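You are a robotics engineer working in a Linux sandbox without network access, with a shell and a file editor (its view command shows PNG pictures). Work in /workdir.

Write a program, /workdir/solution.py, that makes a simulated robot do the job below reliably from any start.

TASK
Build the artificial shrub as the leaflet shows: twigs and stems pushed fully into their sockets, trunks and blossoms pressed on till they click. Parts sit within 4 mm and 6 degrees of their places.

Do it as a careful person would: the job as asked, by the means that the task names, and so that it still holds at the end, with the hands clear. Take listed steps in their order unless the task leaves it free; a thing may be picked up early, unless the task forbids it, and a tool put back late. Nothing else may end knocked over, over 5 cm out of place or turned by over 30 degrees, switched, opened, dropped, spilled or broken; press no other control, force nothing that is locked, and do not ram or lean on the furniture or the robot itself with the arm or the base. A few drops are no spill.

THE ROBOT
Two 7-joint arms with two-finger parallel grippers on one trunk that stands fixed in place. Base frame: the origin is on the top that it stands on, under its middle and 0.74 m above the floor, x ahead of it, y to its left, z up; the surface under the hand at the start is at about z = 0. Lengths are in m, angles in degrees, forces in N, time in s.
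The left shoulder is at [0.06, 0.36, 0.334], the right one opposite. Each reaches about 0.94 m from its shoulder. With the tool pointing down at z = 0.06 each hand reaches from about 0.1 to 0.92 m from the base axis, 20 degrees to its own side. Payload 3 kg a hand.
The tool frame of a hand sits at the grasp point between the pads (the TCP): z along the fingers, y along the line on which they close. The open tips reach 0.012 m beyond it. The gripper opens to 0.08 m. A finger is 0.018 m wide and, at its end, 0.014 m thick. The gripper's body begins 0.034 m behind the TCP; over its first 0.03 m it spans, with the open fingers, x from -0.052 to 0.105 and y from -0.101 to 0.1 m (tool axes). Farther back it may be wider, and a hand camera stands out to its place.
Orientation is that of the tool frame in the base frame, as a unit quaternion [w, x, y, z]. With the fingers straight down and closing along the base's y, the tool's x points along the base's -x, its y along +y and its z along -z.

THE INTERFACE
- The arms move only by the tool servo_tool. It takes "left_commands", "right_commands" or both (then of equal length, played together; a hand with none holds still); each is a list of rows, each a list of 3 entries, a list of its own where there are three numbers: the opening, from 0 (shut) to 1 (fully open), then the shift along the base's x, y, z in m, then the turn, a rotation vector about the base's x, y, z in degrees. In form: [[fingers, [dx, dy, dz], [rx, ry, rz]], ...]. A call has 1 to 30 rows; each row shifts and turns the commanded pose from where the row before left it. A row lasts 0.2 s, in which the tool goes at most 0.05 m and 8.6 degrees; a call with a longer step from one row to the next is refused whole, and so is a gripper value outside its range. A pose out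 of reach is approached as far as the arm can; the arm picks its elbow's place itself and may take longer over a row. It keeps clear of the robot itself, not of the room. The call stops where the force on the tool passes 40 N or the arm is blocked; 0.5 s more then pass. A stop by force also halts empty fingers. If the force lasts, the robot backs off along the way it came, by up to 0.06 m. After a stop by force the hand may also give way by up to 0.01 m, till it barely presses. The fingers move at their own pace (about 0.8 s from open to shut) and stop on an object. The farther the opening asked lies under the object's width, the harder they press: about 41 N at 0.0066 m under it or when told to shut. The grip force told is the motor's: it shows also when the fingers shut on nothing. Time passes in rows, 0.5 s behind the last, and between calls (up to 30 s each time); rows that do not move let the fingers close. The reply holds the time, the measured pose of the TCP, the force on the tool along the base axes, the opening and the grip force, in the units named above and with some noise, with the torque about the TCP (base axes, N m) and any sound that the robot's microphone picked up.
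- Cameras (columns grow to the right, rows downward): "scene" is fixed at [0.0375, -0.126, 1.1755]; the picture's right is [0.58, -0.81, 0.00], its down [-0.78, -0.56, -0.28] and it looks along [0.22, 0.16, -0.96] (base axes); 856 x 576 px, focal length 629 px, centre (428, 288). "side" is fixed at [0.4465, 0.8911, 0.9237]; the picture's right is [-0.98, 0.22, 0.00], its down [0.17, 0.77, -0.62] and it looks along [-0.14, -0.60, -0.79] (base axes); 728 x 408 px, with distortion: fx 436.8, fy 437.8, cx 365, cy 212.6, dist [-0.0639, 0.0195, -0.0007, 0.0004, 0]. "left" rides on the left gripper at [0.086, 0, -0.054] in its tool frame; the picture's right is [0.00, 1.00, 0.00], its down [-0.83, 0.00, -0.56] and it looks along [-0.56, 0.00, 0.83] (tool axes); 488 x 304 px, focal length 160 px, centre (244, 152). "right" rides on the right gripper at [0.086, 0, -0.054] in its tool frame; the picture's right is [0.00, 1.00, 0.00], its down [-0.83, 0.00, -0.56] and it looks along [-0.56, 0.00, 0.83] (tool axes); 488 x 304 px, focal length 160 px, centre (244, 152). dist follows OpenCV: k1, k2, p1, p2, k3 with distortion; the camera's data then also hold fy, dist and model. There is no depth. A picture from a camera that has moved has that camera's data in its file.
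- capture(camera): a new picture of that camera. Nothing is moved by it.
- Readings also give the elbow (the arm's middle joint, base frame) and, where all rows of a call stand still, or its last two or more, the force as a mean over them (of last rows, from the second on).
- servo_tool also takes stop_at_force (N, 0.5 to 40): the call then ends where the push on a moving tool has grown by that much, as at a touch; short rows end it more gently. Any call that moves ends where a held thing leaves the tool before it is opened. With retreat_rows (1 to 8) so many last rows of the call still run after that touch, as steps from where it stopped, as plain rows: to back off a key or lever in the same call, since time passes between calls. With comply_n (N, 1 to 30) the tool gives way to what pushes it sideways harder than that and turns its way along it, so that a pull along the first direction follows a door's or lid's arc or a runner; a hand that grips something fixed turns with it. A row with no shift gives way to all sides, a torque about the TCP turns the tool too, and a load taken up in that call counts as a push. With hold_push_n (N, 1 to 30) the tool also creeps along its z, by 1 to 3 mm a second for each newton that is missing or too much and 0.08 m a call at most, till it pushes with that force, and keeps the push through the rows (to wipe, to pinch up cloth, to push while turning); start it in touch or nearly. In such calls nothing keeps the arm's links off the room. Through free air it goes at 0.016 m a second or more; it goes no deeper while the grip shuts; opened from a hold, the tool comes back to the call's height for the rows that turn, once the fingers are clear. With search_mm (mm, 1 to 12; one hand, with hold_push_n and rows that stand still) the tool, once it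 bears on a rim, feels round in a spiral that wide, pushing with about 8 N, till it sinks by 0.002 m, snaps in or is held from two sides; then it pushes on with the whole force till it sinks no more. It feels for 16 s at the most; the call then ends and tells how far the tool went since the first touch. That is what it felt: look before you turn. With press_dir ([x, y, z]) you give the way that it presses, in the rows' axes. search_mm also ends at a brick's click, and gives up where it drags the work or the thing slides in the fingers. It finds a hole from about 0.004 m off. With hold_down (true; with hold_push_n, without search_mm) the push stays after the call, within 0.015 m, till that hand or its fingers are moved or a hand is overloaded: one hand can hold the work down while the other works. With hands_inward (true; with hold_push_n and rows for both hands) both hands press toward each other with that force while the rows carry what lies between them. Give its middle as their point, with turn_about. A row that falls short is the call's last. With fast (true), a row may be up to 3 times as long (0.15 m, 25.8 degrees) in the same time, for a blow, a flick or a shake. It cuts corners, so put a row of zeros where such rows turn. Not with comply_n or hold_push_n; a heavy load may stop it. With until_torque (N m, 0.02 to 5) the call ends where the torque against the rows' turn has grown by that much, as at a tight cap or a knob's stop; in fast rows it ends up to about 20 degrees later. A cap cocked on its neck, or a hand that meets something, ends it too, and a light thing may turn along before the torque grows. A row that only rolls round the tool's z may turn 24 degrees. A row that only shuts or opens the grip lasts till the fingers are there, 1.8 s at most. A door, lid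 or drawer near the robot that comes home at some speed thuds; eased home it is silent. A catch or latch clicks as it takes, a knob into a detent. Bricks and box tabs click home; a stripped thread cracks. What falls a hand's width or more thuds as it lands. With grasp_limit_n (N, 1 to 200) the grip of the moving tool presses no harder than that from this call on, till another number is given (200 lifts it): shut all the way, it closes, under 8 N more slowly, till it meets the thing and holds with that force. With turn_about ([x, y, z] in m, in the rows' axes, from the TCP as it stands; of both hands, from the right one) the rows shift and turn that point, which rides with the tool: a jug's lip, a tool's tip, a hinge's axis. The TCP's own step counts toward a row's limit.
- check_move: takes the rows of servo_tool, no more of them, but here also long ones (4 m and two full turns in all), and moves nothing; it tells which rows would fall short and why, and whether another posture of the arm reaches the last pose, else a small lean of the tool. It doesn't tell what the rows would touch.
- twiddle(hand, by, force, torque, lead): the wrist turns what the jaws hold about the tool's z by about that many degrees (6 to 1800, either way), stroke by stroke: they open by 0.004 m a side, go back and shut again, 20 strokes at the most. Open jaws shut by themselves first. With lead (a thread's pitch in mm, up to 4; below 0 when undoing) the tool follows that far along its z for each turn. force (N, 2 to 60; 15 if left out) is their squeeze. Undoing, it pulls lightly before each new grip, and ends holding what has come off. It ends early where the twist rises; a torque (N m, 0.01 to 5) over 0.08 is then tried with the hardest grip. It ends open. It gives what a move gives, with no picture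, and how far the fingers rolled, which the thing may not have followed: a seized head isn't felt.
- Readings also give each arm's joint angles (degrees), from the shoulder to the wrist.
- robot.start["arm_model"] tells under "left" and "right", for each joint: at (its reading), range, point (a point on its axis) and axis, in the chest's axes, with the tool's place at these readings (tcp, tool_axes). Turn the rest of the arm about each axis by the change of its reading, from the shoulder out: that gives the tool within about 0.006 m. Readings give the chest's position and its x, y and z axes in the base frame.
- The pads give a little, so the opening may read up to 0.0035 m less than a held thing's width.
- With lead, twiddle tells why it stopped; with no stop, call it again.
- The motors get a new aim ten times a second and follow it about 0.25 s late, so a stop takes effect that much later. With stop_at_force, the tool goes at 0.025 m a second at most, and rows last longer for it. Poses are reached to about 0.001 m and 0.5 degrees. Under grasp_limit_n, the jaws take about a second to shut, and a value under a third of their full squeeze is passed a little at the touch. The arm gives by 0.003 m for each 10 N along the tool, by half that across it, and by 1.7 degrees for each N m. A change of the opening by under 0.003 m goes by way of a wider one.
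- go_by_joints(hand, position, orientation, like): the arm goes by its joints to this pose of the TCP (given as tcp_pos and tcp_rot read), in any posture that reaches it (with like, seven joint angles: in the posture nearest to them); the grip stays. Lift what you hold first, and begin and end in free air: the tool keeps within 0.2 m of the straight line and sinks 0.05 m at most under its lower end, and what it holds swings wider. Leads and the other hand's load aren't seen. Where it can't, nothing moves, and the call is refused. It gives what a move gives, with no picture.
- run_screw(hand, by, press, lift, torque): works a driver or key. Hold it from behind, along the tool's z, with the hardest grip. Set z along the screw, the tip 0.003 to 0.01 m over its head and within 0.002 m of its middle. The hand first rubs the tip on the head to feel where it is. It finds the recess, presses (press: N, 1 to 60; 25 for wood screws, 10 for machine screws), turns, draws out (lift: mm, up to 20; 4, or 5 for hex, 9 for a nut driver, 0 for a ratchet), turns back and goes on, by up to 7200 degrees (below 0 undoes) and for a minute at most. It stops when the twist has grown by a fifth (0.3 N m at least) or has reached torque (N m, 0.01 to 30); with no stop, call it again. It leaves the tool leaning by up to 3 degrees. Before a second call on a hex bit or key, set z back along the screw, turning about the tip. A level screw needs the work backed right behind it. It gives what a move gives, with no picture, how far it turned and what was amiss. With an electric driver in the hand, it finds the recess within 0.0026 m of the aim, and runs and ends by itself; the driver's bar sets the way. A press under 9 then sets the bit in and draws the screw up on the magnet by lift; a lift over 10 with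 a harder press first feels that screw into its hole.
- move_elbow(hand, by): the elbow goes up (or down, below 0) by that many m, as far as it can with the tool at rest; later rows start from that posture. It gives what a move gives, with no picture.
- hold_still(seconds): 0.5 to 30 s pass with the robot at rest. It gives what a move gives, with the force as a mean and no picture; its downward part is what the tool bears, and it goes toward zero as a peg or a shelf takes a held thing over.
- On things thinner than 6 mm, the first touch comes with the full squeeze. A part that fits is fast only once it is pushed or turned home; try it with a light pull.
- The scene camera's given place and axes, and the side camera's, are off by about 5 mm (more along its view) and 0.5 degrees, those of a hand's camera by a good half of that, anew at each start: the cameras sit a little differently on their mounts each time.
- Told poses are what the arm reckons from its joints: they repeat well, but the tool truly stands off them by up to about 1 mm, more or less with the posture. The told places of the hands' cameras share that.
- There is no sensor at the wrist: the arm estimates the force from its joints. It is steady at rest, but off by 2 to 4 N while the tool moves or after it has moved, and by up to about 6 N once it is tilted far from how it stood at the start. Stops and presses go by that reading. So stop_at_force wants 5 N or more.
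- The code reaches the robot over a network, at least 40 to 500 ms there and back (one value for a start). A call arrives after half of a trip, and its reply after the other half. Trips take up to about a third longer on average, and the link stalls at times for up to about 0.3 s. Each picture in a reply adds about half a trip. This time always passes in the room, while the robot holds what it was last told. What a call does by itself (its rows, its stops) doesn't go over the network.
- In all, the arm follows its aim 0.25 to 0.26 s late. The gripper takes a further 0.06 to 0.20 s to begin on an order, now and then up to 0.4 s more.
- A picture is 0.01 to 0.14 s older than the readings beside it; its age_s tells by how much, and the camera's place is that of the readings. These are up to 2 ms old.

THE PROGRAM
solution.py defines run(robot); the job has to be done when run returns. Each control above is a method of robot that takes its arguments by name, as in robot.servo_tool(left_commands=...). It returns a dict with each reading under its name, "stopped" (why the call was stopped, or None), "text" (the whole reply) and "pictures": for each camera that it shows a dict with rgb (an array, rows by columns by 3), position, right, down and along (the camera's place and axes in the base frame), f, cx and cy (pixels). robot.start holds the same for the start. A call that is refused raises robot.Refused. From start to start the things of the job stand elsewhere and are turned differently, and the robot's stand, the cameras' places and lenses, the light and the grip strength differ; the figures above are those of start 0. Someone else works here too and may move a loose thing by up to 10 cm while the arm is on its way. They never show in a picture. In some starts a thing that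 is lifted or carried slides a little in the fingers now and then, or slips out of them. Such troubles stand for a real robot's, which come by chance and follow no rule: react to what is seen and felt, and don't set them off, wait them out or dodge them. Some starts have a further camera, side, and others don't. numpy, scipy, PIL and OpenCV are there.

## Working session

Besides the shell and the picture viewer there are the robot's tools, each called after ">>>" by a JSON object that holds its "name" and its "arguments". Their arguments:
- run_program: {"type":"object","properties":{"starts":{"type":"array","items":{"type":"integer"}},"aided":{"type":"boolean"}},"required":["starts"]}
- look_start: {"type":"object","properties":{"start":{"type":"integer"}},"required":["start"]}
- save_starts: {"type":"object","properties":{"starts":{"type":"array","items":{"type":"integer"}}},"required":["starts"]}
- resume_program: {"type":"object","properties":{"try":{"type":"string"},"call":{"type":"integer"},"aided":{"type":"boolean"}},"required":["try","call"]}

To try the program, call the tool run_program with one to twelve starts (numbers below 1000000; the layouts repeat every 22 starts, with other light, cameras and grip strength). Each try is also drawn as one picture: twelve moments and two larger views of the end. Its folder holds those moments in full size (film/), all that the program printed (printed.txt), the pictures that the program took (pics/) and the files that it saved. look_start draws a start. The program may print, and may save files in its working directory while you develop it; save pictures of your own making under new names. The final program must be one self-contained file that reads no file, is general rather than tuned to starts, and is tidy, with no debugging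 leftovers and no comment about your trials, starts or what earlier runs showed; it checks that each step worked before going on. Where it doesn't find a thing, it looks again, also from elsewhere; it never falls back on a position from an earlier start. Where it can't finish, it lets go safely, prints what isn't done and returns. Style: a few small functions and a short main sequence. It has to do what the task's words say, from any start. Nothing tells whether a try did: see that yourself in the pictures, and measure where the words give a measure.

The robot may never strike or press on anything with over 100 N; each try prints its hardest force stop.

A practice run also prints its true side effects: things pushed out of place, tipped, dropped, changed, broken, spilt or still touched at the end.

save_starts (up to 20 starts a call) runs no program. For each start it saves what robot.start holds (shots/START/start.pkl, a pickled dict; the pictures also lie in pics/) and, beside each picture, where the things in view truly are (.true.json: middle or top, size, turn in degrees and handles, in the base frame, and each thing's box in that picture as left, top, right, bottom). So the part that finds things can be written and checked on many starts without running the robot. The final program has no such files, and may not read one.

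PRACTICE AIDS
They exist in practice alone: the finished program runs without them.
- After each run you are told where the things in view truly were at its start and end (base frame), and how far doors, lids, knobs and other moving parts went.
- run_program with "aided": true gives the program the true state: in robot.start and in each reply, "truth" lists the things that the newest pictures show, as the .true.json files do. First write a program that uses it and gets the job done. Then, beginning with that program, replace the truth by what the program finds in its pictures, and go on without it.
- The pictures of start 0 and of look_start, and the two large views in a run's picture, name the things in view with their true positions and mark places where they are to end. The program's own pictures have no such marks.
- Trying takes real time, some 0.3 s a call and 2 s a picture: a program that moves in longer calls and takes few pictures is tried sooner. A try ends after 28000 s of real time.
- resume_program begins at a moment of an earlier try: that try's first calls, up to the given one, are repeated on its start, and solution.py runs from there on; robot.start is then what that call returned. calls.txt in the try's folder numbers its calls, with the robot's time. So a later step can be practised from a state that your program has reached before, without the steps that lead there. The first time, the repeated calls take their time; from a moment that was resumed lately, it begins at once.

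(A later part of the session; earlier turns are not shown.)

```bash
cd /workdir && cat src/3_arms.py src/4_vision.py
```

```text
# ---------------------------------------------------------------- the arms

DOWN = turn(Y, 180)
UPPER_ARM, FOREARM, WRIST_TO_TCP = np.array([[0.0825, 0, 0.316], [-0.0825, 0, 0.384], [-0.088, 0, 0.207]])
POLE = np.vstack([np.linspace((-0.015, 0, 0.08, 0.025), (-0.17, 0, 0.8, 0.025), 24), (-0.15, 0, 0.88, 0.12),
                  np.linspace((-0.1, 0, 0.04, 0.055), (0.025, 0, 0.04, 0.055), 5)])


def about(axis, radians):
    return Rotation.from_rotvec(np.multiply.outer(radians, axis)).as_matrix()


def camera_pose(picture):
    pose = shift(*picture['position'])
    pose[:3, :3] = Rotation.from_matrix(np.transpose([picture[k] for k in ('right', 'down', 'along')])).as_matrix()
    return pose


def hand_balls(width):
    """The hand as balls (x, y, z, radius) in the tool frame."""
    balls = [(x, y, -0.046, 0.013) for x in (-0.008, 0.008) for y in np.linspace(-0.09, 0.09, 11)]
    balls += [(0, y, -0.063, 0.026) for y in np.linspace(-0.078, 0.078, 7)]
    balls += [(0, y, -0.088, 0.03) for y in np.linspace(-0.075, 0.075, 7)]
    balls += [(-0.038, 0, -0.056, 0.019), (-0.038, 0, -0.072, 0.019), (0.093, 0, -0.065, 0.019),
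              (0.066, 0, -0.076, 0.009), (0.048, 0, -0.083, 0.009), (0, 0.07, -0.125, 0.03), (0, -0.07, -0.125, 0.03)]
    balls += [(0, 0, z, 0.048) for z in (-0.14, -0.175, -0.21, -0.25)]
    for side in (-1, 1):
        balls += [(x, side * (width / 2 + 0.007), z, 0.0072) for x in (-0.003, 0.003) for z in (0.0055, -0.004)]
        balls += [(0, side * (width / 2 + 0.013), -0.016, 0.011), (0, side * (width / 2 + 0.017), -0.027, 0.012)]
    return np.array(balls)


def gap_between(a, b):
    """Least gap between two sets of balls; the first may be a stack of sets."""
    distance = np.sqrt(np.maximum((a[..., :3] ** 2).sum(-1)[..., None] + (b[..., :3] ** 2).sum(-1)[..., None, :]
                                  - 2 * a[..., :3] @ np.swapaxes(b[..., :3], -1, -2), 0))
    return (distance - a[..., 3, None] - b[..., None, :, 3]).min((-1, -2))


class Obstacles:
    """What a hand has to keep clear of: the table, points on things, and balls for the rest of the robot."""

    def __init__(self, points, balls, floor=0.0):
        self.tree, self.balls, self.floor = cKDTree(points), balls, floor

    def gap(self, balls):
        distance = self.tree.query(balls[..., :3], distance_upper_bound=0.12)[0] - 0.002
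        return (np.minimum(distance, balls[..., 2] - self.floor + 0.003) - balls[..., 3]).min(-1)


class Arm:
    def __init__(self, robot, name):
        self.robot, self.name = robot, name
        model = robot.start['arm_model'][name]
        self.low, self.high = np.array(model['range']).T
        self.shoulder = np.add(robot.start['chest position'], model['point'][0])
        self.mirror = np.sign(model['axis'][0][2])
        self.signs = np.where(np.arange(7) % 2, 1, self.mirror)
        self.opening, self.load, self.grey = 1.0, None, None
        self.read(robot.start)
        self.camera = Frame(inverse(self.pose) @ camera_pose(robot.start['pictures'][name]), self)

    def at(self, view=None):
        return view.tools[self] if view else self.pose

    def chain(self):
        return []

    def read(self, reply):
        self.pose = shift(*reply[self.name + '_tcp_pos'])
        self.pose[:3, :3] = Rotation.from_quat(np.roll(reply[self.name + '_tcp_rot'], -1)).as_matrix()
        self.joints = np.array(reply[self.name + '_joint angles'])
        self.width = reply[self.name + '_grip_width']
        self.force = np.array(reply[self.name + '_contact_force'])
        return reply

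    def postures(self, pose):
        """All joint angles that reach the pose, on a grid of the last joint."""
        a7 = np.radians(np.arange(self.low[6] + 2, self.high[6], 4)) * self.mirror
        r6 = pose[:3, :3] @ about(Z, -a7)
        wrist = pose[:3, 3] - r6 @ WRIST_TO_TCP - self.shoulder
        l1, l2 = np.linalg.norm(UPPER_ARM), np.linalg.norm(FOREARM)
        with np.errstate(invalid='ignore', divide='ignore'):
            a4 = (np.arccos(((wrist ** 2).sum(1) - l1 ** 2 - l2 ** 2) / (2 * l1 * l2))
                  + np.arcsin(UPPER_ARM[0] / l1) - np.arcsin(FOREARM[0] / l2))
            ux = UPPER_ARM[0] * np.cos(a4) - UPPER_ARM[2] * np.sin(a4) + FOREARM[0]
            uz = UPPER_ARM[0] * np.sin(a4) + UPPER_ARM[2] * np.cos(a4) + FOREARM[2]
            v = np.einsum('nji,nj->ni', r6, wrist)
            a5 = np.arcsin(-v[:, 1] / ux)
        found = np.flatnonzero(np.isfinite(a5))
        if not len(found):
            return np.empty((0, 7))
        a5 = np.r_[a5[found], np.pi - a5[found]]
        a4, a7, r6, ux, uz, v = (value[np.r_[found, found]] for value in (a4, a7, r6, ux, uz, v))
        a6 = np.arctan2(ux * np.cos(a5), uz) - np.arctan2(v[:, 0], v[:, 2])
        r3 = r6 @ about(Y, -a6) @ about(Z, -a5) @ about(Y, -a4)
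        a1, a2 = np.arctan2(r3[:, 1, 2], r3[:, 0, 2]), np.arccos(np.clip(r3[:, 2, 2], -1, 1))
        a3 = np.arctan2(r3[:, 2, 1], -r3[:, 2, 0])
        q = np.vstack([np.c_[a1, a2, a3, a4, a5, a6, a7], np.c_[a1 + np.pi, -a2, a3 + np.pi, a4, a5, a6, a7]])
        middle = (self.low + self.high) / 2
        q = (np.degrees(q) * self.signs - middle + 180) % 360 - 180 + middle
        return q[self.leeway(q) > 3]

    def leeway(self, q):
        return np.minimum(q - self.low, self.high - q).min(-1)

    def body(self, q):
        """For each row of joint angles: the tool's pose, and balls for the column, upper arm and forearm."""
        a = np.radians(np.atleast_2d(q)) * self.signs
        r2 = about(Z, a[:, 0]) @ about(Y, a[:, 1])
        r3 = r2 @ about(Z, a[:, 2])
        r4 = r3 @ about(Y, a[:, 3])
        r5 = r4 @ about(Z, a[:, 4])
        r6 = r5 @ about(Y, a[:, 5])
        shoulder = np.tile(self.shoulder, (len(a), 1))
        elbow = shoulder + r3 @ UPPER_ARM
        wrist = elbow + r4 @ FOREARM
        tool = np.tile(np.eye(4), (len(a), 1, 1))
        tool[:, :3, :3], tool[:, :3, 3] = r6 @ about(Z, a[:, 6]), wrist + r6 @ WRIST_TO_TCP

        def balls(origin, axes, *rows):
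            rows = np.array(rows) * (1, self.mirror, 1, 1)
            return np.dstack([origin[:, None] + rows[:, :3] @ np.swapaxes(axes, 1, 2), np.tile(rows[:, 3], (len(a), 1))])

        column = balls(shoulder, np.tile(np.eye(3), (len(a), 1, 1)), (-0.07, 0, -0.3, 0.09), (0, 0, -0.29, 0.075),
                       (0, 0, -0.23, 0.065), (0, 0, -0.17, 0.06), (0, 0, -0.11, 0.062), (0, 0, -0.06, 0.065))
        turret = balls(shoulder, about(Z, a[:, 0]), (0, -0.07, 0, 0.062), (0, 0.07, 0, 0.062), (0, 0, 0, 0.06))
        upper = np.hstack([balls(shoulder, r2, (0, 0.03, 0.07, 0.06), (0, 0, 0.13, 0.06), (0, 0, 0.19, 0.06)),
                           balls(elbow, r3, (-0.06, 0, -0.07, 0.062), (0, -0.055, 0, 0.06), (0, 0.055, 0, 0.06),
                                 (0, 0, 0, 0.06))])
        fore = np.hstack([balls(wrist, r5, (0, 0, -0.3, 0.062), (0, 0, -0.24, 0.06), (0, 0.03, -0.19, 0.055),
                                (0, 0.07, -0.14, 0.04), (0, 0.08, -0.1, 0.04), (0, 0.08, -0.05, 0.045),
                                (0, 0.075, 0, 0.055), (0, 0.01, 0, 0.053)),
                          balls(wrist, r6, (-0.045, 0, 0, 0.052))])
        return tool, np.hstack([column, turret]), upper, fore

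    def tool_balls(self, width=None, load=None):
        """The hand and its load, a (kind, grasp) pair, as balls in the tool frame."""
        balls = hand_balls(self.width if width is None else width)
        if load:
            points = carry(inverse(load[1]), thin_out(CLOUDS[load[0]], 0.009))
            balls = np.vstack([balls, np.c_[points, np.full(len(points), 0.002)]])
        return balls

    def own_balls(self):
        return self.tool_balls(load=self.load and (self.load.kind, inverse(self.load.local)))

    def all_balls(self, loaded=True):
        hand = placed(self.pose[None], self.own_balls() if loaded else self.tool_balls())
        return np.hstack([*self.body(self.joints)[1:], hand])[0]

    def gaps(self, q, balls, obstacles):
        """The least gap, for each row of joint angles, with these balls riding on the tool."""
        tool, column, upper, fore = self.body(q)
        hand = placed(tool, balls)
        return np.min([obstacles.gap(hand), obstacles.gap(fore) - 0.01,
                       gap_between(np.hstack([upper, fore, hand]), obstacles.balls) - 0.012,
                       gap_between(hand, np.hstack([column, upper])) - 0.03, gap_between(fore[:, 3:], column) - 0.02,
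                       gap_between(hand[:, balls[:, 2] > -0.12], fore[:, :6]) + 0.02], axis=0)

    def plan(self, poses, balls, obstacles, margin):
        """The cost and first posture of the best way through poses that follow each other closely, or None."""
        q = first = self.postures(poses[0])
        if not len(q) or obstacles.gap(placed(np.array(poses), balls)).min() < margin:
            return None
        cost = np.abs(q - self.joints).mean(1) / 100 - self.body(q)[2][:, -1, 2]
        chain = [q]
        for pose in poses[1:]:
            options = self.postures(pose)
            if not len(options):
                return None
            distance = np.abs(q[:, None] - options).max(-1)
            q = options[distance.argmin(1)]
            cost += np.where(distance.min(1) > 30, np.inf, distance.min(1) / 60)
            chain.append(q)
        chain = np.array(chain)
        cost += np.maximum(20 - self.leeway(chain).min(0), 0) ** 2 / 150
        for i in np.argsort(cost)[:24:2]:
            if np.isfinite(cost[i]) and self.gaps(chain[:, i], balls, obstacles).min() > margin:
                return cost[i], first[i]
        return None

    def route(self, goal, obstacles):
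        """Joint waypoints to the goal, by growing a tree from each end and shortening what they find."""
        balls, ends = self.own_balls(), np.array([self.joints, goal])
        end_gaps = self.gaps(ends, balls, obstacles) - 0.003

        def free(a, b):
            q = np.linspace(a, b, int(np.abs(b - a).max() / 2.5) + 2)
            path = self.body(q)[0][:, :3, 3]
            strays = np.linalg.norm(path - np.linspace(path[0], path[-1], len(q)), axis=1).max() > 0.12
            if strays or path[:, 2].min() < min(path[0, 2], path[-1, 2]) - 0.035:
                return False
            needed = np.minimum((end_gaps + np.abs(q[:, None] - ends).max(-1) * 0.0008).min(1), 0.03)
            return all((self.gaps(q[part], balls, obstacles) > needed[part]).all()
                       for part in (np.s_[2::6], np.s_[:]) if len(q[part]))

        paths = [[[ends[0]]], [[ends[1]]]]
        for step in range(1500):
            own, other = paths[step % 2], paths[1 - step % 2]
            newest = own[-1]
            for path in sorted(other, key=lambda p: np.abs(p[-1] - newest[-1]).sum())[:2]:
                if free(newest[-1], path[-1]):
                    way = newest + path[::-1]
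                    return shorten(way[::-1] if step % 2 else way, free)[1:]
            aim = RANDOM.uniform(self.low + 8, self.high - 8)
            if RANDOM.random() < 0.7:
                aim = np.clip(ends[0] + RANDOM.random() * (ends[1] - ends[0]) + RANDOM.normal(0, 20, 7),
                              self.low + 5, self.high - 5)
            path = min(other, key=lambda p: np.abs(p[-1] - aim).sum())
            new = path[-1] + (aim - path[-1]) * min(1, RANDOM.uniform(10, 50) / np.abs(aim - path[-1]).max())
            if free(path[-1], new):
                other.append(path + [new])
        raise Trouble(f'no free way for the {self.name} arm')

    def travel(self, goal, obstacles):
        """Go by the joints to a posture, round the obstacles."""
        for _ in range(5):
            try:
                way = self.route(goal, obstacles)
                for q in way:
                    pose = self.body(q)[0][0]
                    before = self.joints
                    reply = self.read(self.robot.go_by_joints(
                        hand=self.name, position=pose[:3, 3].tolist(), like=q.tolist(),
                        orientation=np.roll(Rotation.from_matrix(pose[:3, :3]).as_quat(), 1).tolist()))
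                    if np.abs(self.joints - q).max() > 5: print('off', self.name, before, q.round(), self.joints.round(), (self.pose - pose)[:3, 3].round(4), self.gaps(q, self.own_balls(), obstacles).round(3))
                    if reply['stopped']:
                        raise Trouble(reply['stopped'])
                    if q is way[-1]:
                        return
                    if np.abs(self.joints - q).max() > 5:
                        break
            except self.robot.Refused as refusal:
                print('refused', refusal, self.joints, q)
        raise Trouble(f'the {self.name} arm did not get to its place')

    def servo(self, rows, **options):
        rows = [[self.opening, list(map(float, step)), list(map(float, spin))] for step, spin in rows]
        return self.read(self.robot.servo_tool(**{self.name + '_commands': rows}, **options))

    def glide(self, pose, step=0.03, **options):
        """Move the tool in a straight line."""
        way, spin = pose[:3, 3] - self.pose[:3, 3], rotation_between(self.pose, pose)
        count = int(min(max(np.linalg.norm(way) / step, np.linalg.norm(spin) / 6) + 1, 30))
        return self.servo([(way / count, spin / count)] * count, **options)

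    def rest(self, rows=1, **options):
        return self.servo([(0 * X, 0 * X)] * rows, **options)

    def set_fingers(self, width, **options):
        self.opening = float(np.clip(width / 0.08, 0, 1))
        return self.rest(**options)


def placed(tools, balls):
    """The balls of a tool frame at each of the tool's poses."""
    centres = balls[:, :3] @ np.swapaxes(tools[:, :3, :3], 1, 2) + tools[:, None, :3, 3]
    return np.dstack([centres, np.tile(balls[:, 3], (len(tools), 1))])


def shorten(way, free):
    for _ in range(2):
        dense = [q for a, b in zip(way, way[1:]) for q in (a, (a + b) / 2)] + [way[-1]]
        way, at = [dense[0]], 0
        while at < len(dense) - 1:
            at = next(i for i in range(len(dense) - 1, at, -1) if i == at + 1 or free(dense[at], dense[i]))
            way.append(dense[at])
        way.reverse()
    return way


# ---------------------------------------------------------------- seeing

def ramp(value, low, high):
    return np.clip((value - low) / (high - low), 0, 1)


def sample(image, pixels):
    pixels = np.asarray(pixels, np.float32) - 0.5
    return cv2.remap(image, pixels[..., 0], pixels[..., 1], cv2.INTER_LINEAR, borderMode=cv2.BORDER_REPLICATE)


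class View:
    """A picture of a hand's camera, with where the robot was when it was taken."""

    def __init__(self, picture, arm, arms):
        self.arm, self.focal = arm, picture['f']
        self.centre = np.array([picture['cx'], picture['cy']])
        self.tools = {a: a.pose for a in arms}
        self.camera = Frame(np.eye(4), arm.camera)
        self.image = picture['rgb'].astype(np.float32)
        self.size = np.array(self.image.shape[1::-1])
        self.balls = np.vstack([POLE] + [a.all_balls(loaded=False) for a in arms])
        self.logs = np.log(cv2.GaussianBlur(self.image, (0, 0), 0.6) + 6)
        self.colours = None

    def project(self, points):
        """Pixels and depths of points."""
        local = carry(inverse(self.camera.at(self)), points)
        return self.centre + self.focal * local[..., :2] / np.maximum(local[..., 2:], 0.005), local[..., 2]

    def inside(self, pixels, depth):
        return (depth > 0.02) & (pixels > 3).all(-1) & (pixels < self.size - 3).all(-1)

    def table_logs(self):
        """The colours seen where the middle of the table lies."""
        pixels, depth = self.project(np.mgrid[0.15:0.5:0.01, -0.45:0.45:0.01, 0:1].reshape(3, -1).T)
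        return self.logs[tuple(pixels[self.inside(pixels, depth)].astype(int).T[::-1])]

    def colour(self, name):
        """How much each pixel looks like this colour, judged against the grey of the table."""
        if self.colours is None:
            red, green, blue = np.moveaxis(self.logs - self.arm.grey, 2, 0)
            u, v, light = red - green, blue - green, (red + green + blue) / 3
            warm = ramp(np.minimum(u, -v), 0.04, 0.13)
            self.colours = {'green': ramp(-u - 0.35 * v, 0.08, 0.24), 'pink': ramp(u + v, 0.2, 0.45), 'warm': warm,
                            'brown': warm * ramp(light, -0.15, -0.55), 'wood': warm * ramp(light, -0.9, -0.4),
                            'yellow': ramp(-v, 0.2, 0.5), 'black': ramp(light, -0.3, -2.5)}
            self.colours['grey'] = 1 - np.max([self.colours[c] for c in ('green', 'pink', 'warm')], axis=0)
            self.colours['print'] = np.clip((cv2.GaussianBlur(light, (0, 0), 5) - light) * 5, -1, 1)
        return self.colours[name].astype(np.float32)

    def draw(self, things):
        """The pieces of the things from far to near, and a double-size map of which one each pixel shows."""
        pieces, eye = [], self.camera.at(self)[:3, 3]
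        for thing in things:
            points = carry(thing.at(self), CORNERS[thing.kind])
            pixels, depth = self.project(points)
            if not self.inside(pixels, depth).any():
                continue
            distance = np.linalg.norm(points - eye, axis=1)
            for (colour, corners), end in zip(SHAPES[thing.kind], ENDS[thing.kind]):
                own = np.s_[end - len(corners):end]
                if depth[own].min() > 0.012 and corners[:, 2].max() > thing.sunk:
                    hull = cv2.convexHull(pixels[own].astype(np.float32), returnPoints=False)[:, 0]
                    far = distance[own].max() if thing.kind == 'planter' else distance[own].mean()
                    pieces.append((far, thing, colour, corners[hull], pixels[own][hull]))
        pixels, depth = self.project(self.balls[:, :3])
        radii = self.focal * (self.balls[:, 3] + 0.002) / np.maximum(depth, 0.01)
        for i in np.flatnonzero((depth > 1.2 * self.balls[:, 3]) & (np.abs(pixels - self.centre) < self.centre + radii[:, None]).all(1)):
            pieces.append((np.linalg.norm(self.balls[i, :3] - eye), None, 'robot', None, pixels[i] + radii[i] * CIRCLE))
        pieces.sort(key=lambda piece: -piece[0])
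        labels = np.full(2 * self.size[::-1], -1, np.int16)
        for i, piece in enumerate(pieces):
            cv2.fillConvexPoly(labels, np.round(piece[4] * 16 - 4).astype(np.int32), i, shift=3)
        return pieces, labels

    def outlines(self, wanted, things):
        """For each wanted thing, its visible outline: points in its frame, normals in the picture, and colours."""
        pieces, labels = self.draw(things)
        colours = np.array([piece[2] for piece in pieces] + ['table'])
        found = {}
        for i, (_, thing, colour, corners, pixels) in enumerate(pieces):
            if thing not in wanted:
                continue
            sides = np.roll(pixels, -1, 0) - pixels
            lengths = np.linalg.norm(sides, axis=1) + 1e-9
            at = np.interp(np.arange(0.7, lengths.sum(), 1.5), np.r_[0, lengths.cumsum()], np.arange(len(sides) + 1))
            side, part = at.astype(int), at[:, None] % 1
            points = corners[side] + part * (np.roll(corners, -1, 0) - corners)[side]
            normals = (sides[:, ::-1] * (1, -1) / lengths[:, None])[side]
            where, depth = self.project(carry(thing.at(self), points))
            shown = self.inside(where, depth)
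            within, beyond, farther = (labels[tuple(((where + d * normals) * 2 * shown[:, None]).astype(int).T[::-1])]
                                       for d in (-0.7, 0.7, 1.8))
            shown &= (colours[within] == colour) & (beyond < i)
            for label in (beyond, farther):
                shown &= (colours[label] != colour) & (colours[label] != 'robot')
            found.setdefault((thing, colour), []).append(np.c_[points, normals][shown])
        return [(thing, colour, np.vstack(rows)) for (thing, colour), rows in found.items() if sum(map(len, rows))]

    def edges(self, pixels, normals, colour, reach):
        """How far along each normal the edge of a patch of this colour lies, and how plain it is."""
        offsets = np.arange(-reach - 2, reach + 2.1, 0.5)
        lines = pixels[:, None] + offsets[:, None] * normals[:, None]
        aside = 0.7 * normals[:, None, ::-1] * (1, -1)
        values = (sample(self.image, lines + aside) + sample(self.image, lines - aside)) / 2
        alike = sample(self.colour('warm' if colour in ('brown', 'wood') else colour), lines)
        step = values[:, 5:-3] - values[:, 3:-5]
        contrast = np.linalg.norm(step, axis=2)
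        score = contrast / (values[:, :-8] + values[:, 8:] + 50).mean(2)
        score *= (0.15 + alike[:, 1:-7]) * (1.3 - alike[:, 7:-1]) * np.exp(-0.5 * (offsets[4:-4] / reach) ** 2)
        if colour in ('brown', 'green', 'black'):
            score *= np.where(step.sum(2) > 0, 1, 0.3)
        peak = (contrast[:, 1:-1] >= contrast[:, :-2]) & (contrast[:, 1:-1] > contrast[:, 2:])
        score = score[:, 1:-1] * peak
        row, best = np.arange(len(score)), score.argmax(1)
        before, top, after = (contrast[row, best + k] for k in range(3))
        fraction = np.clip((before - after) / (before - 2 * top + after - 1e-6) / 2, -0.5, 0.5)
        return offsets[5:-5][best] + fraction / 2, ramp(score[row, best], 0.02, 0.16)


def fit(views, wanted, things, free, reaches=(6, 4, 3, 2, 2)):
    """Move the free frames till the outlines of the wanted things lie on the edges in the views.

    free gives, for each frame, how far it may be off along and about its own axes, in mm and degrees.
    Returns the share of the outline that has an edge on it, and each frame's covariance.
    """
    free = {**{view.camera: (0.4, 0.1) for view in views}, **free}
    spread = np.concatenate([np.r_[np.ones(3) * mm / 1000, np.ones(3) * np.radians(deg)] for mm, deg in free.values()])
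    slots = {frame: np.s_[6 * i:6 * i + 6] for i, frame in enumerate(free)}
    moved = np.zeros(len(spread))
    for reach in reaches:
        rows, misses, weights = [np.empty((0, len(spread)))], [[]], [[]]
        for view in views:
            eye = view.camera.at(view)
            for thing, colour, outline in view.outlines(wanted, things):
                points, normals = carry(thing.at(view), outline[:, :3]), outline[:, 3:]
                pixels, depth = view.project(points)
                miss, weight = view.edges(pixels, normals, colour, reach)
                slope = np.c_[normals * view.focal, -(normals * (pixels - view.centre)).sum(1)] / depth[:, None] @ eye[:3, :3].T
                row = np.zeros((len(points), len(spread)))
                for sign, start in ((1, thing), (-1, view.camera)):
                    for frame in start.chain():
                        if frame in slots:
                            pose = frame.at(view)
                            row[:, slots[frame]] += sign * np.hstack([slope @ pose[:3, :3],
                                                                      np.cross(points - pose[:3, 3], slope) @ pose[:3, :3]])
                rows.append(row * spread)
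                misses.append(miss)
                weights.append(weight)
        rows, misses, weights = np.vstack(rows), np.concatenate(misses), np.concatenate(weights)
        step = np.zeros(len(spread))
        for width in (2, 1, 0.5, 0.35):
            weighted = rows.T * weights / (1 + ((misses - rows @ step) / (width * reach)) ** 2) ** 2
            normal = weighted @ rows + np.eye(len(spread))
            step = np.linalg.solve(normal, weighted @ misses - moved)
        moved += step
        for frame, slot in slots.items():
            twist = (step * spread)[slot]
            frame.local = frame.local @ shift(*twist[:3]) @ turn(twist[3:], np.degrees(1))
    covariance = np.linalg.inv(normal) * spread * spread[:, None]
    share = (weights * (np.abs(misses - rows @ step) < 0.9)).sum() / max(len(weights), 1)
    return share, {frame: covariance[slot, slot] for frame, slot in slots.items()}
```

```bash
cd /workdir && cat dev/geo.py dev/geo.json dev/aid.py dev/off.py dev/vis.py dev/data1.py dev/build.sh
```

```text
exec(open('/workdir/dev/vis.py').read())
import os,sys
def leaf2(heading,foot,tip,width,twist,bend):
    along=np.array([tip[0]-foot[0],0,tip[1]-foot[1]]); n=unit(np.cross(along,Y)); across=turn(unit(along),twist)[:3,1]*width/2
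    o=[[foot[0],0,foot[1]]+t*along+side*w*across+n*bend*4*t*(1-t) for t,w in((0,.1),(.2,.7),(.45,1),(.7,.75),(1,.02)) for side in(-1,1)]
    return carry(turn(Z,heading),np.array(o)/1000)
P0=dict(pb=54,pt=62,ro=64.5,ri=60,zs=66,zl=60,br=12,zr=70,
 rin=14.5,rh=16,rtop=25.5,rmid=28,rzm=6,rbot=27,hole=4.3,psx=7,psy=4.3,lsx=7,lsy=4.3,
 ltx=6.5,lty=4,lt=22,l1=11.3,l2=9.7,lz2=34,l3=9.7,lz3=80,l4=11,lz4=86,l5=11,ltop=106,la=63,lar=35,laz=54.8,lb=52,lbr=31,lbz=88,lsr=7.5,lsr0=7.5,
 utx=6,uty=4,ut=16,u1=10.5,u2=8.5,uz2=26,u3=7.5,u4=7.5,utop=80,ua=45,uar=29.2,uaz=47,usr=7.5,usr0=7.5,
 tp=4,tz1=18,ts=6,ts2=6,tz2=42,tz3=49,tr=2.5,
 sp=4,sz1=18,ss=6,ss2=6,sz2=42,sz3=49,sr=2.5,sz4=72,sz5=76,sc=5.2,sz6=79,spin=3.2,stop=89,
 bc0=12.5,bc1=12.5,bz1=12,b0=12,bz0=11,b1=22,bz2=15,b2=20,b3=11,bz3=25,by=4,by1=3,byz=25,btop=28)
for i,(h,z0,r,z1) in enumerate([(0,48,38,72),(90,60,39,94),(0,75,38,116),(90,92,31,132),(0,108,17,151)]):
    for j in(0,): P0.update({f't{i}{j}z0':z0,f't{i}{j}r':r,f't{i}{j}z1':z1,f't{i}{j}w':24,f't{i}{j}b':0})
for j in range(2): P0.update({f'f{j}z0':52,f'f{j}r':35,f'f{j}z1':65,f'f{j}w':18,f'f{j}b':0})
def shapes(P):
    class p: pass
    p.__dict__; p=type('p',(),P)
    lm=[branch(h,p.la,p.lar/1e3,p.laz/1e3) for h in(0,180)]+[branch(h,p.lb,p.lbr/1e3,p.lbz/1e3) for h in(90,270)]
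    um=[branch(h,p.ua,p.uar/1e3,p.uaz/1e3) for h in(0,180)]
    lf=lambda k,h:leaf2(h,(2,P[k+'z0']),(P[k+'r'],P[k+'z1']),P[k+'w'],0,P[k+'b'])
    return {'planter':[('grey',tube(0,p.pb,p.zl,p.pt,sides=32)),('brown',tube(p.zs-.1,p.ri,p.zs,sides=32)),('yellow',tube(p.zs,p.br,80)),('black',box((-p.psx,p.psx),(-p.psy,p.psy),(80,)))]+[('grey',c) for c in hoop([(p.ri,p.zs),(p.ri,p.zr),(p.ro,p.zr),(p.ro,p.zl)],32)],
     'ring':[('green',c) for c in hoop([(p.rin,0),(p.rin,p.rh),(p.rtop,p.rh),(p.rmid,p.rzm),(p.rbot,0)],16)],
     'lower':[('grey',box((-p.ltx,p.ltx),(-p.lty,p.lty),(0,p.lt))),('brown',tube(p.lt,p.l1,p.lz2,p.l2)),('brown',tube(p.lz2,p.l2,p.lz3,p.l3)),('brown',tube(p.lz3,p.l3,p.lz4,p.l4)),('brown',tube(p.lz4,p.l4,p.ltop,p.l5))]+[('brown',tube(-35,p.lsr0,0,p.lsr,pose=m)) for m in lm]+[('black',tube(0,p.hole,.05,pose=m)) for m in lm]+[('black',box((-p.lsx,p.lsx),(-p.lsy,p.lsy),(p.ltop,)))],
     'upper':[('grey',box((-p.utx,p.utx),(-p.uty,p.uty),(0,p.ut))),('brown',tube(p.ut,p.u1,p.uz2,p.u2)),('brown',tube(p.uz2,p.u2,55,p.u3)),('brown',tube(55,p.u3,p.utop,p.u4))]+[('brown',tube(-35,p.usr0,0,p.usr,pose=m)) for m in um]+[('black',tube(0,p.hole,.05,pose=m)) for m in um+[shift(z=p.utop/1e3)]],
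     'twig':[('brown',c) for c in(tube(0,p.tp,p.tz1),tube(p.tz1,p.ts,p.tz2,p.ts2),tube(p.tz2,p.ts2,p.tz3,p.tr),tube(p.tz3,p.tr,112))]+[('green',lf(f't{i}0',90*(i%2)+180*j)) for i in range(5) for j in(0,1)],
     'stem':[('green',c) for c in(tube(0,p.sp,p.sz1),tube(p.sz1,p.ss,p.sz2,p.ss2),tube(p.sz2,p.ss2,p.sz3,p.sr),tube(p.sz3,p.sr,p.sz4),tube(p.sz4,p.sr,p.sz5,p.sc),tube(p.sz5,p.sc,p.sz6))]+[('grey',tube(p.sz6,p.spin,p.stop))]+[('green',lf(f'f{j%2}',90*j)) for j in range(4)],
     'blossom':[('green',tube(0,p.bc0,p.bz1,p.bc1)),('pink',tube(p.bz0,p.b0,p.bz2,p.b1)),('pink',tube(p.bz2,p.b2,p.bz3,p.b3)),('yellow',tube(p.byz,p.by,p.btop,p.by1))]}
def install(P):
    SHAPES.update(shapes(P))
    for k,sh in SHAPES.items(): CORNERS[k]=np.vstack([c for _,c in sh]); ENDS[k]=np.cumsum([len(c) for _,c in sh])
def add_old(d,run):
    for f in sorted(glob.glob(f'/workdir/runs/{run}/*.pkl')):
        p=load(f); st=p['state']
        for a in d.arms.values(): a.read(st)
        a=min(d.arms.values(),key=lambda a:np.linalg.norm(a.pose[:3,3]-p['position'])); p['truth']=st['truth']
        v=View(p,a,list(d.arms.values())); v.p=p; v.tag='old'; d.views.append(v)
def prepare(runs):
    ds=[]
    for run,old in runs:
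        d=Data(run)
        if old: add_old(d,old)
        d.things=true_things([t for t in {(t['name'],tuple(t['centre'])):t for v in d.views for t in v.p['truth']}.values() if t['centre'][0]<.72 and t['tilt']==0]); d.pot=[t for t in d.things if t.kind=='planter'][0]
        for v in d.views:
            here={(t['name'],tuple(t['centre'])) for t in v.p['truth']}; v.things=[t for t in d.things if (t.t['name'],tuple(t.t['centre'])) in here]
        ds.append(d)
    return ds
def calibrate(ds,P,keys,reaches):
    names=list(keys); G=len(names); gs=np.array([8 if k[-1] in'ht' and k[0] in 'tf' and k[1].isdigit() or k in('la','lb','ua') else 3 for k in names],float)
    for d in ds:
        if not hasattr(d,'free'):
            d.free={**{v.camera:(.4,.1) for v in d.views},**{a.camera:(4,.5) for a in d.arms.values()},**{t:((.3,.3,.05),(.01,.01,.3)) for t in d.things}}
            d.spread=np.concatenate([np.r_[np.ones(3)*mm/1000,np.ones(3)*np.radians(deg)] for mm,deg in d.free.values()]); d.moved=np.zeros(len(d.spread))
    for reach in reaches:
        install(P); base=dict(CORNERS); dC={k:np.zeros((G,)+base[k].shape) for k in base}
        for i,k in enumerate(names):
            s=shapes({**P,k:P[k]+.01})
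            for kind in base: dC[kind][i]=(np.vstack([c for _,c in s[kind]])-base[kind])/.01*gs[i]
        S=np.eye(G); b=-np.array([P[k]-P0[k] for k in names])/gs; keep=[]; tot={}
        for d in ds:
            slots={f:np.s_[6*i:6*i+6] for i,f in enumerate(d.free)}; n=len(d.spread); A=np.zeros((n+G,n+G)); g=np.zeros(n+G)
            for view in d.views:
                eye=view.camera.at(view)
                # index trick: carry corner number and fraction through the outline code
                pieces,labels=view.draw(view.things); 
                for thing,colour,ol in view.outlines(view.things,view.things):
                    points,normals=carry(thing.at(view),ol[:,:3]),ol[:,3:]; pixels,depth=view.project(points)
                    if depth.mean()>(.6 if thing.kind=='planter' else .3): continue
                    miss,w=view.edges(pixels,normals,colour,reach)
                    slope=np.c_[normals*view.focal,-(normals*(pixels-view.centre)).sum(1)]/depth[:,None]@eye[:3,:3].T
                    cols=[];vals=[]
                    for sign,start in((1,thing),(-1,view.camera)):
                        for f in start.chain():
                            if f in slots:
                                pose=f.at(view); cols+=list(range(n))[slots[f]]; vals.append(sign*np.hstack([slope@pose[:3,:3],np.cross(points-pose[:3,3],slope)@pose[:3,:3]])*d.spread[slots[f]])
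                    # geometry: find the hull side each point lies on
                    C=base[thing.kind]; ia,ib=[],[]
                    for _,th,c,corners,_ in pieces:
                        if th is thing and c==colour:
                            idx=np.abs(corners[:,None]-C).sum(2).argmin(1); ia+=list(idx); ib+=list(np.roll(idx,-1))
                    a,e=C[ia],C[ib]-C[ia]; t=np.clip(((ol[:,None,:3]-a)*e).sum(2)/((e*e).sum(1)+1e-15),0,1)
                    j=np.linalg.norm(ol[:,None,:3]-a-t[...,None]*e,axis=2).argmin(1); t=t[np.arange(len(j)),j]
                    D=dC[thing.kind][:,np.array(ia)[j]]*(1-t[:,None])+dC[thing.kind][:,np.array(ib)[j]]*t[:,None]
                    vals.append(np.einsum('gni,ni->ng',D,slope@thing.at(view)[:3,:3])); cols+=list(range(n,n+G))
                    J=np.hstack(vals); ww=w/(1+(miss/(.5*reach))**2)**2
                    A[np.ix_(cols,cols)]+=J.T*ww@J; g[cols]+=J.T*ww@miss
                    tot.setdefault(thing.kind+' '+colour,[]).append(np.c_[miss,w])
            Ai=np.linalg.inv(A[:n,:n]+np.eye(n)); gn=g[:n]-d.moved
            S+=A[n:,n:]-A[n:,:n]@Ai@A[:n,n:]; b+=g[n:]-A[n:,:n]@Ai@gn; keep.append((Ai,gn,A[:n,n:],slots))
        x=np.linalg.solve(S,b)
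        for k,v in zip(names,x*gs): P[k]+=v
        for d,(Ai,gn,B,slots) in zip(ds,keep):
            st=Ai@(gn-B@x); d.moved+=st
            for f,sl in slots.items():
                tw=(st*d.spread)[sl]; f.local=f.local@shift(*tw[:3])@turn(tw[3:],np.degrees(1))
    install(P); sd=np.sqrt(np.diag(np.linalg.inv(S)))*gs
    print(' '.join('%s:%.2f/%.2f'%(k,np.median(np.abs(v[v[:,1]>.5,0])),v[:,1].mean()) for k,v in ((k,np.vstack(v)) for k,v in tot.items())))
    return dict(zip(names,sd))
if __name__=='__main__':
    P=dict(P0); P.update({k:v for k,v in json.load(open('/workdir/dev/geo.json')).items() if k in P0 and k not in('by','by1','btop')}); P0.update(P); install(P)
    ds=prepare([('020_start0','005_start0'),('021_start7','005_start7'),('021_start20',None)])
    for d in ds: fit(d.tagged('pot','survey'),[d.pot],d.things,{a.camera:(4,.5) for a in d.arms.values()},(10,8,6,4,3))
    for d in ds:
        for v in d.views: v.camera.local=np.eye(4)
    t=time.time(); sd=calibrate(ds,P,[k for k in P if k not in('zr',)],(3,3,3,2,2,2,2,2,2)); print(time.time()-t)
    print(' '.join('%s=%.1f(%.1f)'%(k,P[k],sd[k]) for k in sd)); json.dump(P,open('/workdir/dev/geo.json','w'))
    for d in ds:
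        for a in d.arms.values(): print(a.name,twist(inverse(a.pose)@a.pose@Arm(a.robot,a.name).camera.local,a.camera.local))
        print('view errors',np.array([twist(np.eye(4),v.camera.local) for v in d.views]).std(0))
    for kind in('lower','upper','twig','stem','blossom','ring'):
        c=sorted([(v.project(t.at()[:3,3]+[0,0,HEIGHT[kind]/2])[1]-0.0002*np.median(v.image),i,j,k) for i,d in enumerate(ds) for j,v in enumerate(d.views) for k,t in enumerate(v.things) if t.kind==kind and np.abs(v.project(t.at()[:3,3]+[0,0,HEIGHT[kind]/2])[0]-[244,130]).max()<70 and v.project(t.at()[:3,3])[1]>.05])[:6]
        h={'twig':80,'lower':80,'upper':60,'stem':60}.get(kind,48)
        mont([overlay(ds[i].views[j],[ds[i].views[j].things[k]],ds[i].views[j].things,half=h,k=240//h) for _,i,j,k in c],3,f'/workdir/tmp/g_{kind}.png')
{"pb": 54.97386060236106, "pt": 67.05726736554989, "ro": 66.75557318481154, "ri": 60.98771289277963, "zs": 68.62154835717742, "zl": 66.19401295611021, "br": 11.884109270564519, "zr": 70, "rin": 15.542132603493641, "rh": 13.58236296548417, "rtop": 26.888758388006085, "rmid": 28.959966339174894, "rzm": 8.464964350182754, "rbot": 28.028712154026984, "hole": 4.26407038832309, "psx": 6.744976937833723, "psy": 4.298115696764407, "lsx": 6.8977219253002495, "lsy": 4.403145775336585, "ltx": 7.17189559867253, "lty": 3.376612316476927, "lt": 21.926864894485483, "l1": 11.919217634642274, "l2": 10.426862009801507, "lz2": 31.01110299799447, "l3": 9.562602388164507, "lz3": 80.65986007268563, "l4": 11.382395250815666, "lz4": 86.26598040617885, "l5": 11.327282857686901, "ltop": 105.79859395972937, "la": 61.715134373673294, "lar": 34.87121930464568, "laz": 54.592452627384056, "lb": 52.19866912674334, "lbr": 30.85042750969601, "lbz": 88.04547643703665, "lsr": 7.85759872683939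, "lsr0": 6.706066704174962, "utx": 6.827729502265261, "uty": 4.161687326278823, "ut": 15.655581929976707, "u1": 10.3278406403158, "u2": 9.086883261138654, "uz2": 22.38744933052359, "u3": 7.772169383067502, "u4": 7.596765788554991, "utop": 79.4214183991189, "ua": 47.92240414838904, "uar": 29.406202432956043, "uaz": 50.412324512261044, "usr": 7.801761293252735, "usr0": 6.674265923441871, "tp": 3.795388816912484, "tz1": 21.91187420304912, "ts": 5.955629601543317, "ts2": 5.803126879411114, "tz2": 45.62677523938741, "tz3": 52.20534498908946, "tr": 2.717642044323333, "sp": 3.788714389627596, "sz1": 21.283806500569785, "ss": 5.922744313526278, "ss2": 5.828581087292209, "sz2": 45.191382170324175, "sz3": 51.52059645214458, "sr": 2.69052478873223, "sz4": 73.75757677362452, "sz5": 77.41225503910404, "sc": 5.4664714868278415, "sz6": 79.31249270058981, "spin": 3.008247444687283, "stop": 87.99163805495938, "bc0": 11.494301643829276, "bc1": 11.022499347255932, "bz1": 14.585928759850738, "b0": 18.04389754005822, "bz0": 14.026766992133208, "b1": 22.705739634478707, "bz2": 17.223506244175557, "b2": 22.699224445293893, "b3": 16.209587895008617, "bz3": 24.060154413138385, "by": 4.235866349995091, "by1": 2.6478754077986895, "byz": 26.19342000009946, "btop": 27.962046131938564, "t00z0": 53.97633373543219, "t00r": 38.687639535601505, "t00z1": 77.20210031985353, "t00w": 24.313061342302102, "t00b": 4.925851891081078, "t10z0": 65.79232642440587, "t10r": 39.48343162252081, "t10z1": 98.0396414682608, "t10w": 27.616809005881752, "t10b": 5.501240732584034, "t20z0": 81.43742314204457, "t20r": 37.563532940794296, "t20z1": 119.34055972226871, "t20w": 28.682770398598425, "t20b": 5.8583688412740225, "t30z0": 95.19738815467691, "t30r": 32.21887810020052, "t30z1": 135.3573279006995, "t30w": 27.63634755827486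, "t30b": 5.682784564962511, "t40z0": 107.59661610611516, "t40r": 17.46197770119864, "t40z1": 153.2655983423444, "t40w": 25.39993391902202, "t40b": 5.406533298968842, "f0z0": 52.937986859229575, "f0r": 35.953535070741545, "f0z1": 62.529278278130626, "f0w": 20.12878822984938, "f0b": 3.684327562158194, "f1z0": 59.60242240580766, "f1r": 34.81061585070585, "f1z1": 65.65497132922016, "f1w": 19.0937738371728, "f1b": 3.504727097578013}# ---- development aids
import time, pickle
np.set_printoptions(precision=4,suppress=True,linewidth=200)
KIND={'green moss ring':'ring','leafy twig':'twig','flower stem':'stem','long lower trunk':'lower','short upper trunk':'upper','pink camellia blossom':'blossom','weighted white planter':'planter'}
HEIGHT={'ring':.016,'twig':.152,'stem':.089,'lower':.106,'upper':.08,'blossom':.029,'planter':.08}
def true_things(truth):
    out=[]
    for t in truth:
        if t['name'] in KIND:
            k=KIND[t['name']]; th=Thing(k,shift(*t['centre'])@turn(Z,t['yaw'])@shift(z=-HEIGHT[k]/2)); th.t=t; out.append(th)
    return out
def true_extra(truth):
    pts=[]
    for t in truth:
        T=shift(t['centre'][0],t['centre'][1],0)@turn(Z,t['yaw'])
        if t['name']=='leaflet':
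            g=np.mgrid[-.21:.211:.01,0:1.01:.03].reshape(2,-1).T
            pts.append(carry(T,np.c_[g[:,0],-.0965+.15*g[:,1],.265*g[:,1]]))
        if 'block' in t['name']:
            s=t['size']; g=np.mgrid[-s[0]/2:s[0]/2+.001:.005,-s[1]/2:s[1]/2+.001:.005].reshape(2,-1).T
            pts.append(carry(T,np.c_[g,np.full(len(g),s[2])]))
    return pts
def extra_text(rep):
    return ' | '.join(l for l in rep['text'].split('\n') if not l.startswith(('left_','right_','chest','clock','right joints','left joints')))[:300]
Thing.pose=property(lambda s:s.at())
import glob,json,pickle,time
for f in sorted(glob.glob('/workdir/src/*.py')): exec(compile(open(f).read(),f,'exec'))
exec(open('/workdir/dev/aid.py').read())
exec(open('/workdir/dev/mont.py').read())
class Fake:
    def __init__(s,n): s.start=pickle.load(open(f'/workdir/shots/{n}/start.pkl','rb'))
def all_truth(n):
    seen={}
    for f in glob.glob(f'/workdir/shots/{n}/pics/*.true.json'):
        for x in json.load(open(f))['things']: seen[(x['name'],tuple(x['centre']))]=x
    return list(seen.values())
exec(open('/workdir/dev/off.py').read())
class Data:
    def __init__(s,run):
        D=load(f'/workdir/runs/{run}/data.pkl'); r=Fake(0); r.start=D['start']; s.arms={n:Arm(r,n) for n in('left','right')}; s.views=[]; s.truth=[t for t in D['truth'] if t['centre'][0]<.72]
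        for p in D['shots']:
            for n,a in s.arms.items(): a.joints,a.pose,a.width=p['joints'][n],p['tool'][n],p['width'][n]
            v=View(p,s.arms[p['arm']],list(s.arms.values())); v.p=p; v.tag=p['tag']; s.views.append(v)
        for a in s.arms.values(): a.grey=np.median(np.vstack([v.table_logs() for v in s.views if v.arm is a and v.tag=='survey']),0)
        s.things=true_things(s.truth); s.pot=[t for t in s.things if t.kind=='planter'][0]
    def tagged(s,*tags): return [v for v in s.views if v.tag in tags]
def overlay(v,wanted,things,centre=None,half=45,k=5,gamma=.6,edges=True):
    c=v.project(carry(wanted[0].at(v),CORNERS[wanted[0].kind].mean(0)) if centre is None else centre)[0]
    o=np.round(c-half); M=np.array([[k,0,-k*(o[0]-.5)-.5],[0,k,-k*(o[1]-.5)-.5]])
    im=cv2.warpAffine((255*(v.image[...,::-1]/255)**gamma).astype(np.uint8),M,(2*half*k,)*2,flags=cv2.INTER_CUBIC)
    for th,col,ol in v.outlines(wanted,things):
        px,_=v.project(carry(th.at(v),ol[:,:3])); m,w=v.edges(px,ol[:,3:],col,2)
        for p,n,mm,ww in zip(px,ol[:,3:],m,w):
            cv2.circle(im,tuple(((p-o)*k).astype(int)),1,(255,255,0),-1)
            if edges and ww>.3: cv2.line(im,tuple(((p-o)*k).astype(int)),tuple(((p+n*mm-o)*k).astype(int)),(0,0,255),1)
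    return im
def twist(a,b):
    d=inverse(a)@b; return np.r_[d[:3,3]*1000,rotation_between(np.eye(4),d)].round(2)
PARK=np.array([-80,-20,0,115,0,85,0.])
def aimed(eye,target,roll):
    along=unit(target-eye); right=unit(np.cross(along,Z+0.001*X))
    pose=shift(*eye); pose[:3,:3]=np.c_[right,np.cross(along,right),along]
    return pose@turn(Z,roll)
def run(robot):
    arms=[Arm(robot,'left'),Arm(robot,'right')]; shots=[]; seen={}
    def snap(arm,tag):
        rep=robot.capture(camera=arm.name); p=rep['pictures'][arm.name]
        for t in rep['truth']: seen[(t['name'],tuple(t['centre']))]=t
        shots.append(dict(p,tag=tag,arm=arm.name,truth=rep['truth'],joints={a.name:a.joints for a in arms},tool={a.name:a.pose for a in arms},width={a.name:a.width for a in arms}))
    def obstacles(arm,floor=0):
        other=arms[arm is arms[0]]
        tr=[t for t in seen.values() if t['centre'][0]<.7]
        pts=[t.cloud() if t.t['tilt']==0 else carry(shift(*t.t['centre']),np.mgrid[-.05:.051:.01,-.05:.051:.01,-.02:.041:.01].reshape(3,-1).T) for t in true_things(tr)]+true_extra(tr)+[np.array([[5,5,5.]])]
        return Obstacles(np.vstack(pts),np.vstack([POLE,other.all_balls()+[0,0,0,.02]]),floor)
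    def visit(arm,cams,ob,margin):
        best=[]
        for cam in cams:
            p=arm.plan([cam@inverse(arm.mount)],arm.own_balls(),ob,margin)
            if p: best.append(p)
        if not best: return False
        try: arm.travel(min(best,key=lambda b:b[0])[1],ob)
        except Trouble as e: print(e); return False
        return True
    try:
        t0=time.time()
        for a in arms: a.glide(shift(z=.36-a.pose[2,3])@a.pose)
        arms[1].travel(PARK,obstacles(arms[1],.27))
        for arm in arms:
            s=np.sign(arm.shoulder[1])
            for x,y in ((.55,.1),(.36,.1),(.17,.1),(.36,.34),(.55,.34),(.55,.58),(.36,.58),(.17,.62))[::int(s)]:
                eye=np.array([x,s*y,.41]); tg=np.array([x+(.33-x)*.4,s*(y+(.33-y)*.3),0])
                if visit(arm,[aimed(eye,tg,r) for r in range(0,360,45)],obstacles(arm,.27),.005): snap(arm,'survey')
                else: print('no survey view',arm.name,x,y)
            arm.travel(PARK,obstacles(arm,.27))
        print('survey',time.time()-t0)
        things=true_things([t for t in seen.values() if t['centre'][0]<.7]); pot=[t for t in things if t.kind=='planter'][0]
        for arm in arms:
            c=pot.pose[:3,3]+[0,0,.07]
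            for az,el,d,off in ((0,88,.15,0),(100,55,.19,15),(200,50,.17,0),(300,55,.21,15),(20,45,.26,0)):
                eye=c+d*(turn(Z,az)@turn(Y,-el))[:3,0]
                if visit(arm,[aimed(eye,c,r)@turn(X,-off) for r in range(0,360,45)],obstacles(arm),.02): snap(arm,'pot')
                else: print('no pot view',arm.name,az)
            s=np.sign(arm.shoulder[1])
            for th in sorted(things,key=lambda t:s*t.pose[1,3]):
                if th is pot or th.pose[1,3]*s<=0: continue
                c=np.array(th.t['centre']); n=0; d={'twig':.21,'lower':.18,'upper':.17,'stem':.17}.get(th.kind,.16); used=[]
                for az in RANDOM.permutation(np.arange(0,360,30)):
                    if any(abs((az-u+180)%360-180)<55 for u in used): continue
                    for el in (40,55):
                        eye=c+d*(turn(Z,az)@turn(Y,-el))[:3,0]
                        if visit(arm,[aimed(eye,c,r)@turn(X,-14) for r in range(0,360,45)],obstacles(arm),.015): snap(arm,th.kind); shots[-1]['target']=th.t; used.append(az); break
                    if len(used)>=(2 if th.kind in('twig','stem','blossom','ring') else 3): break
            arm.travel(PARK,obstacles(arm))
        print('all',time.time()-t0,len(shots))
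    finally:
        pickle.dump(dict(shots=shots,truth=list(seen.values()),start={k:v for k,v in robot.start.items()}),open('data.pkl','wb'))
#!/bin/bash
cd /workdir; cat src/*.py "$@" > solution.py; python3 -c "import ast;ast.parse(open('solution.py').read())"
```

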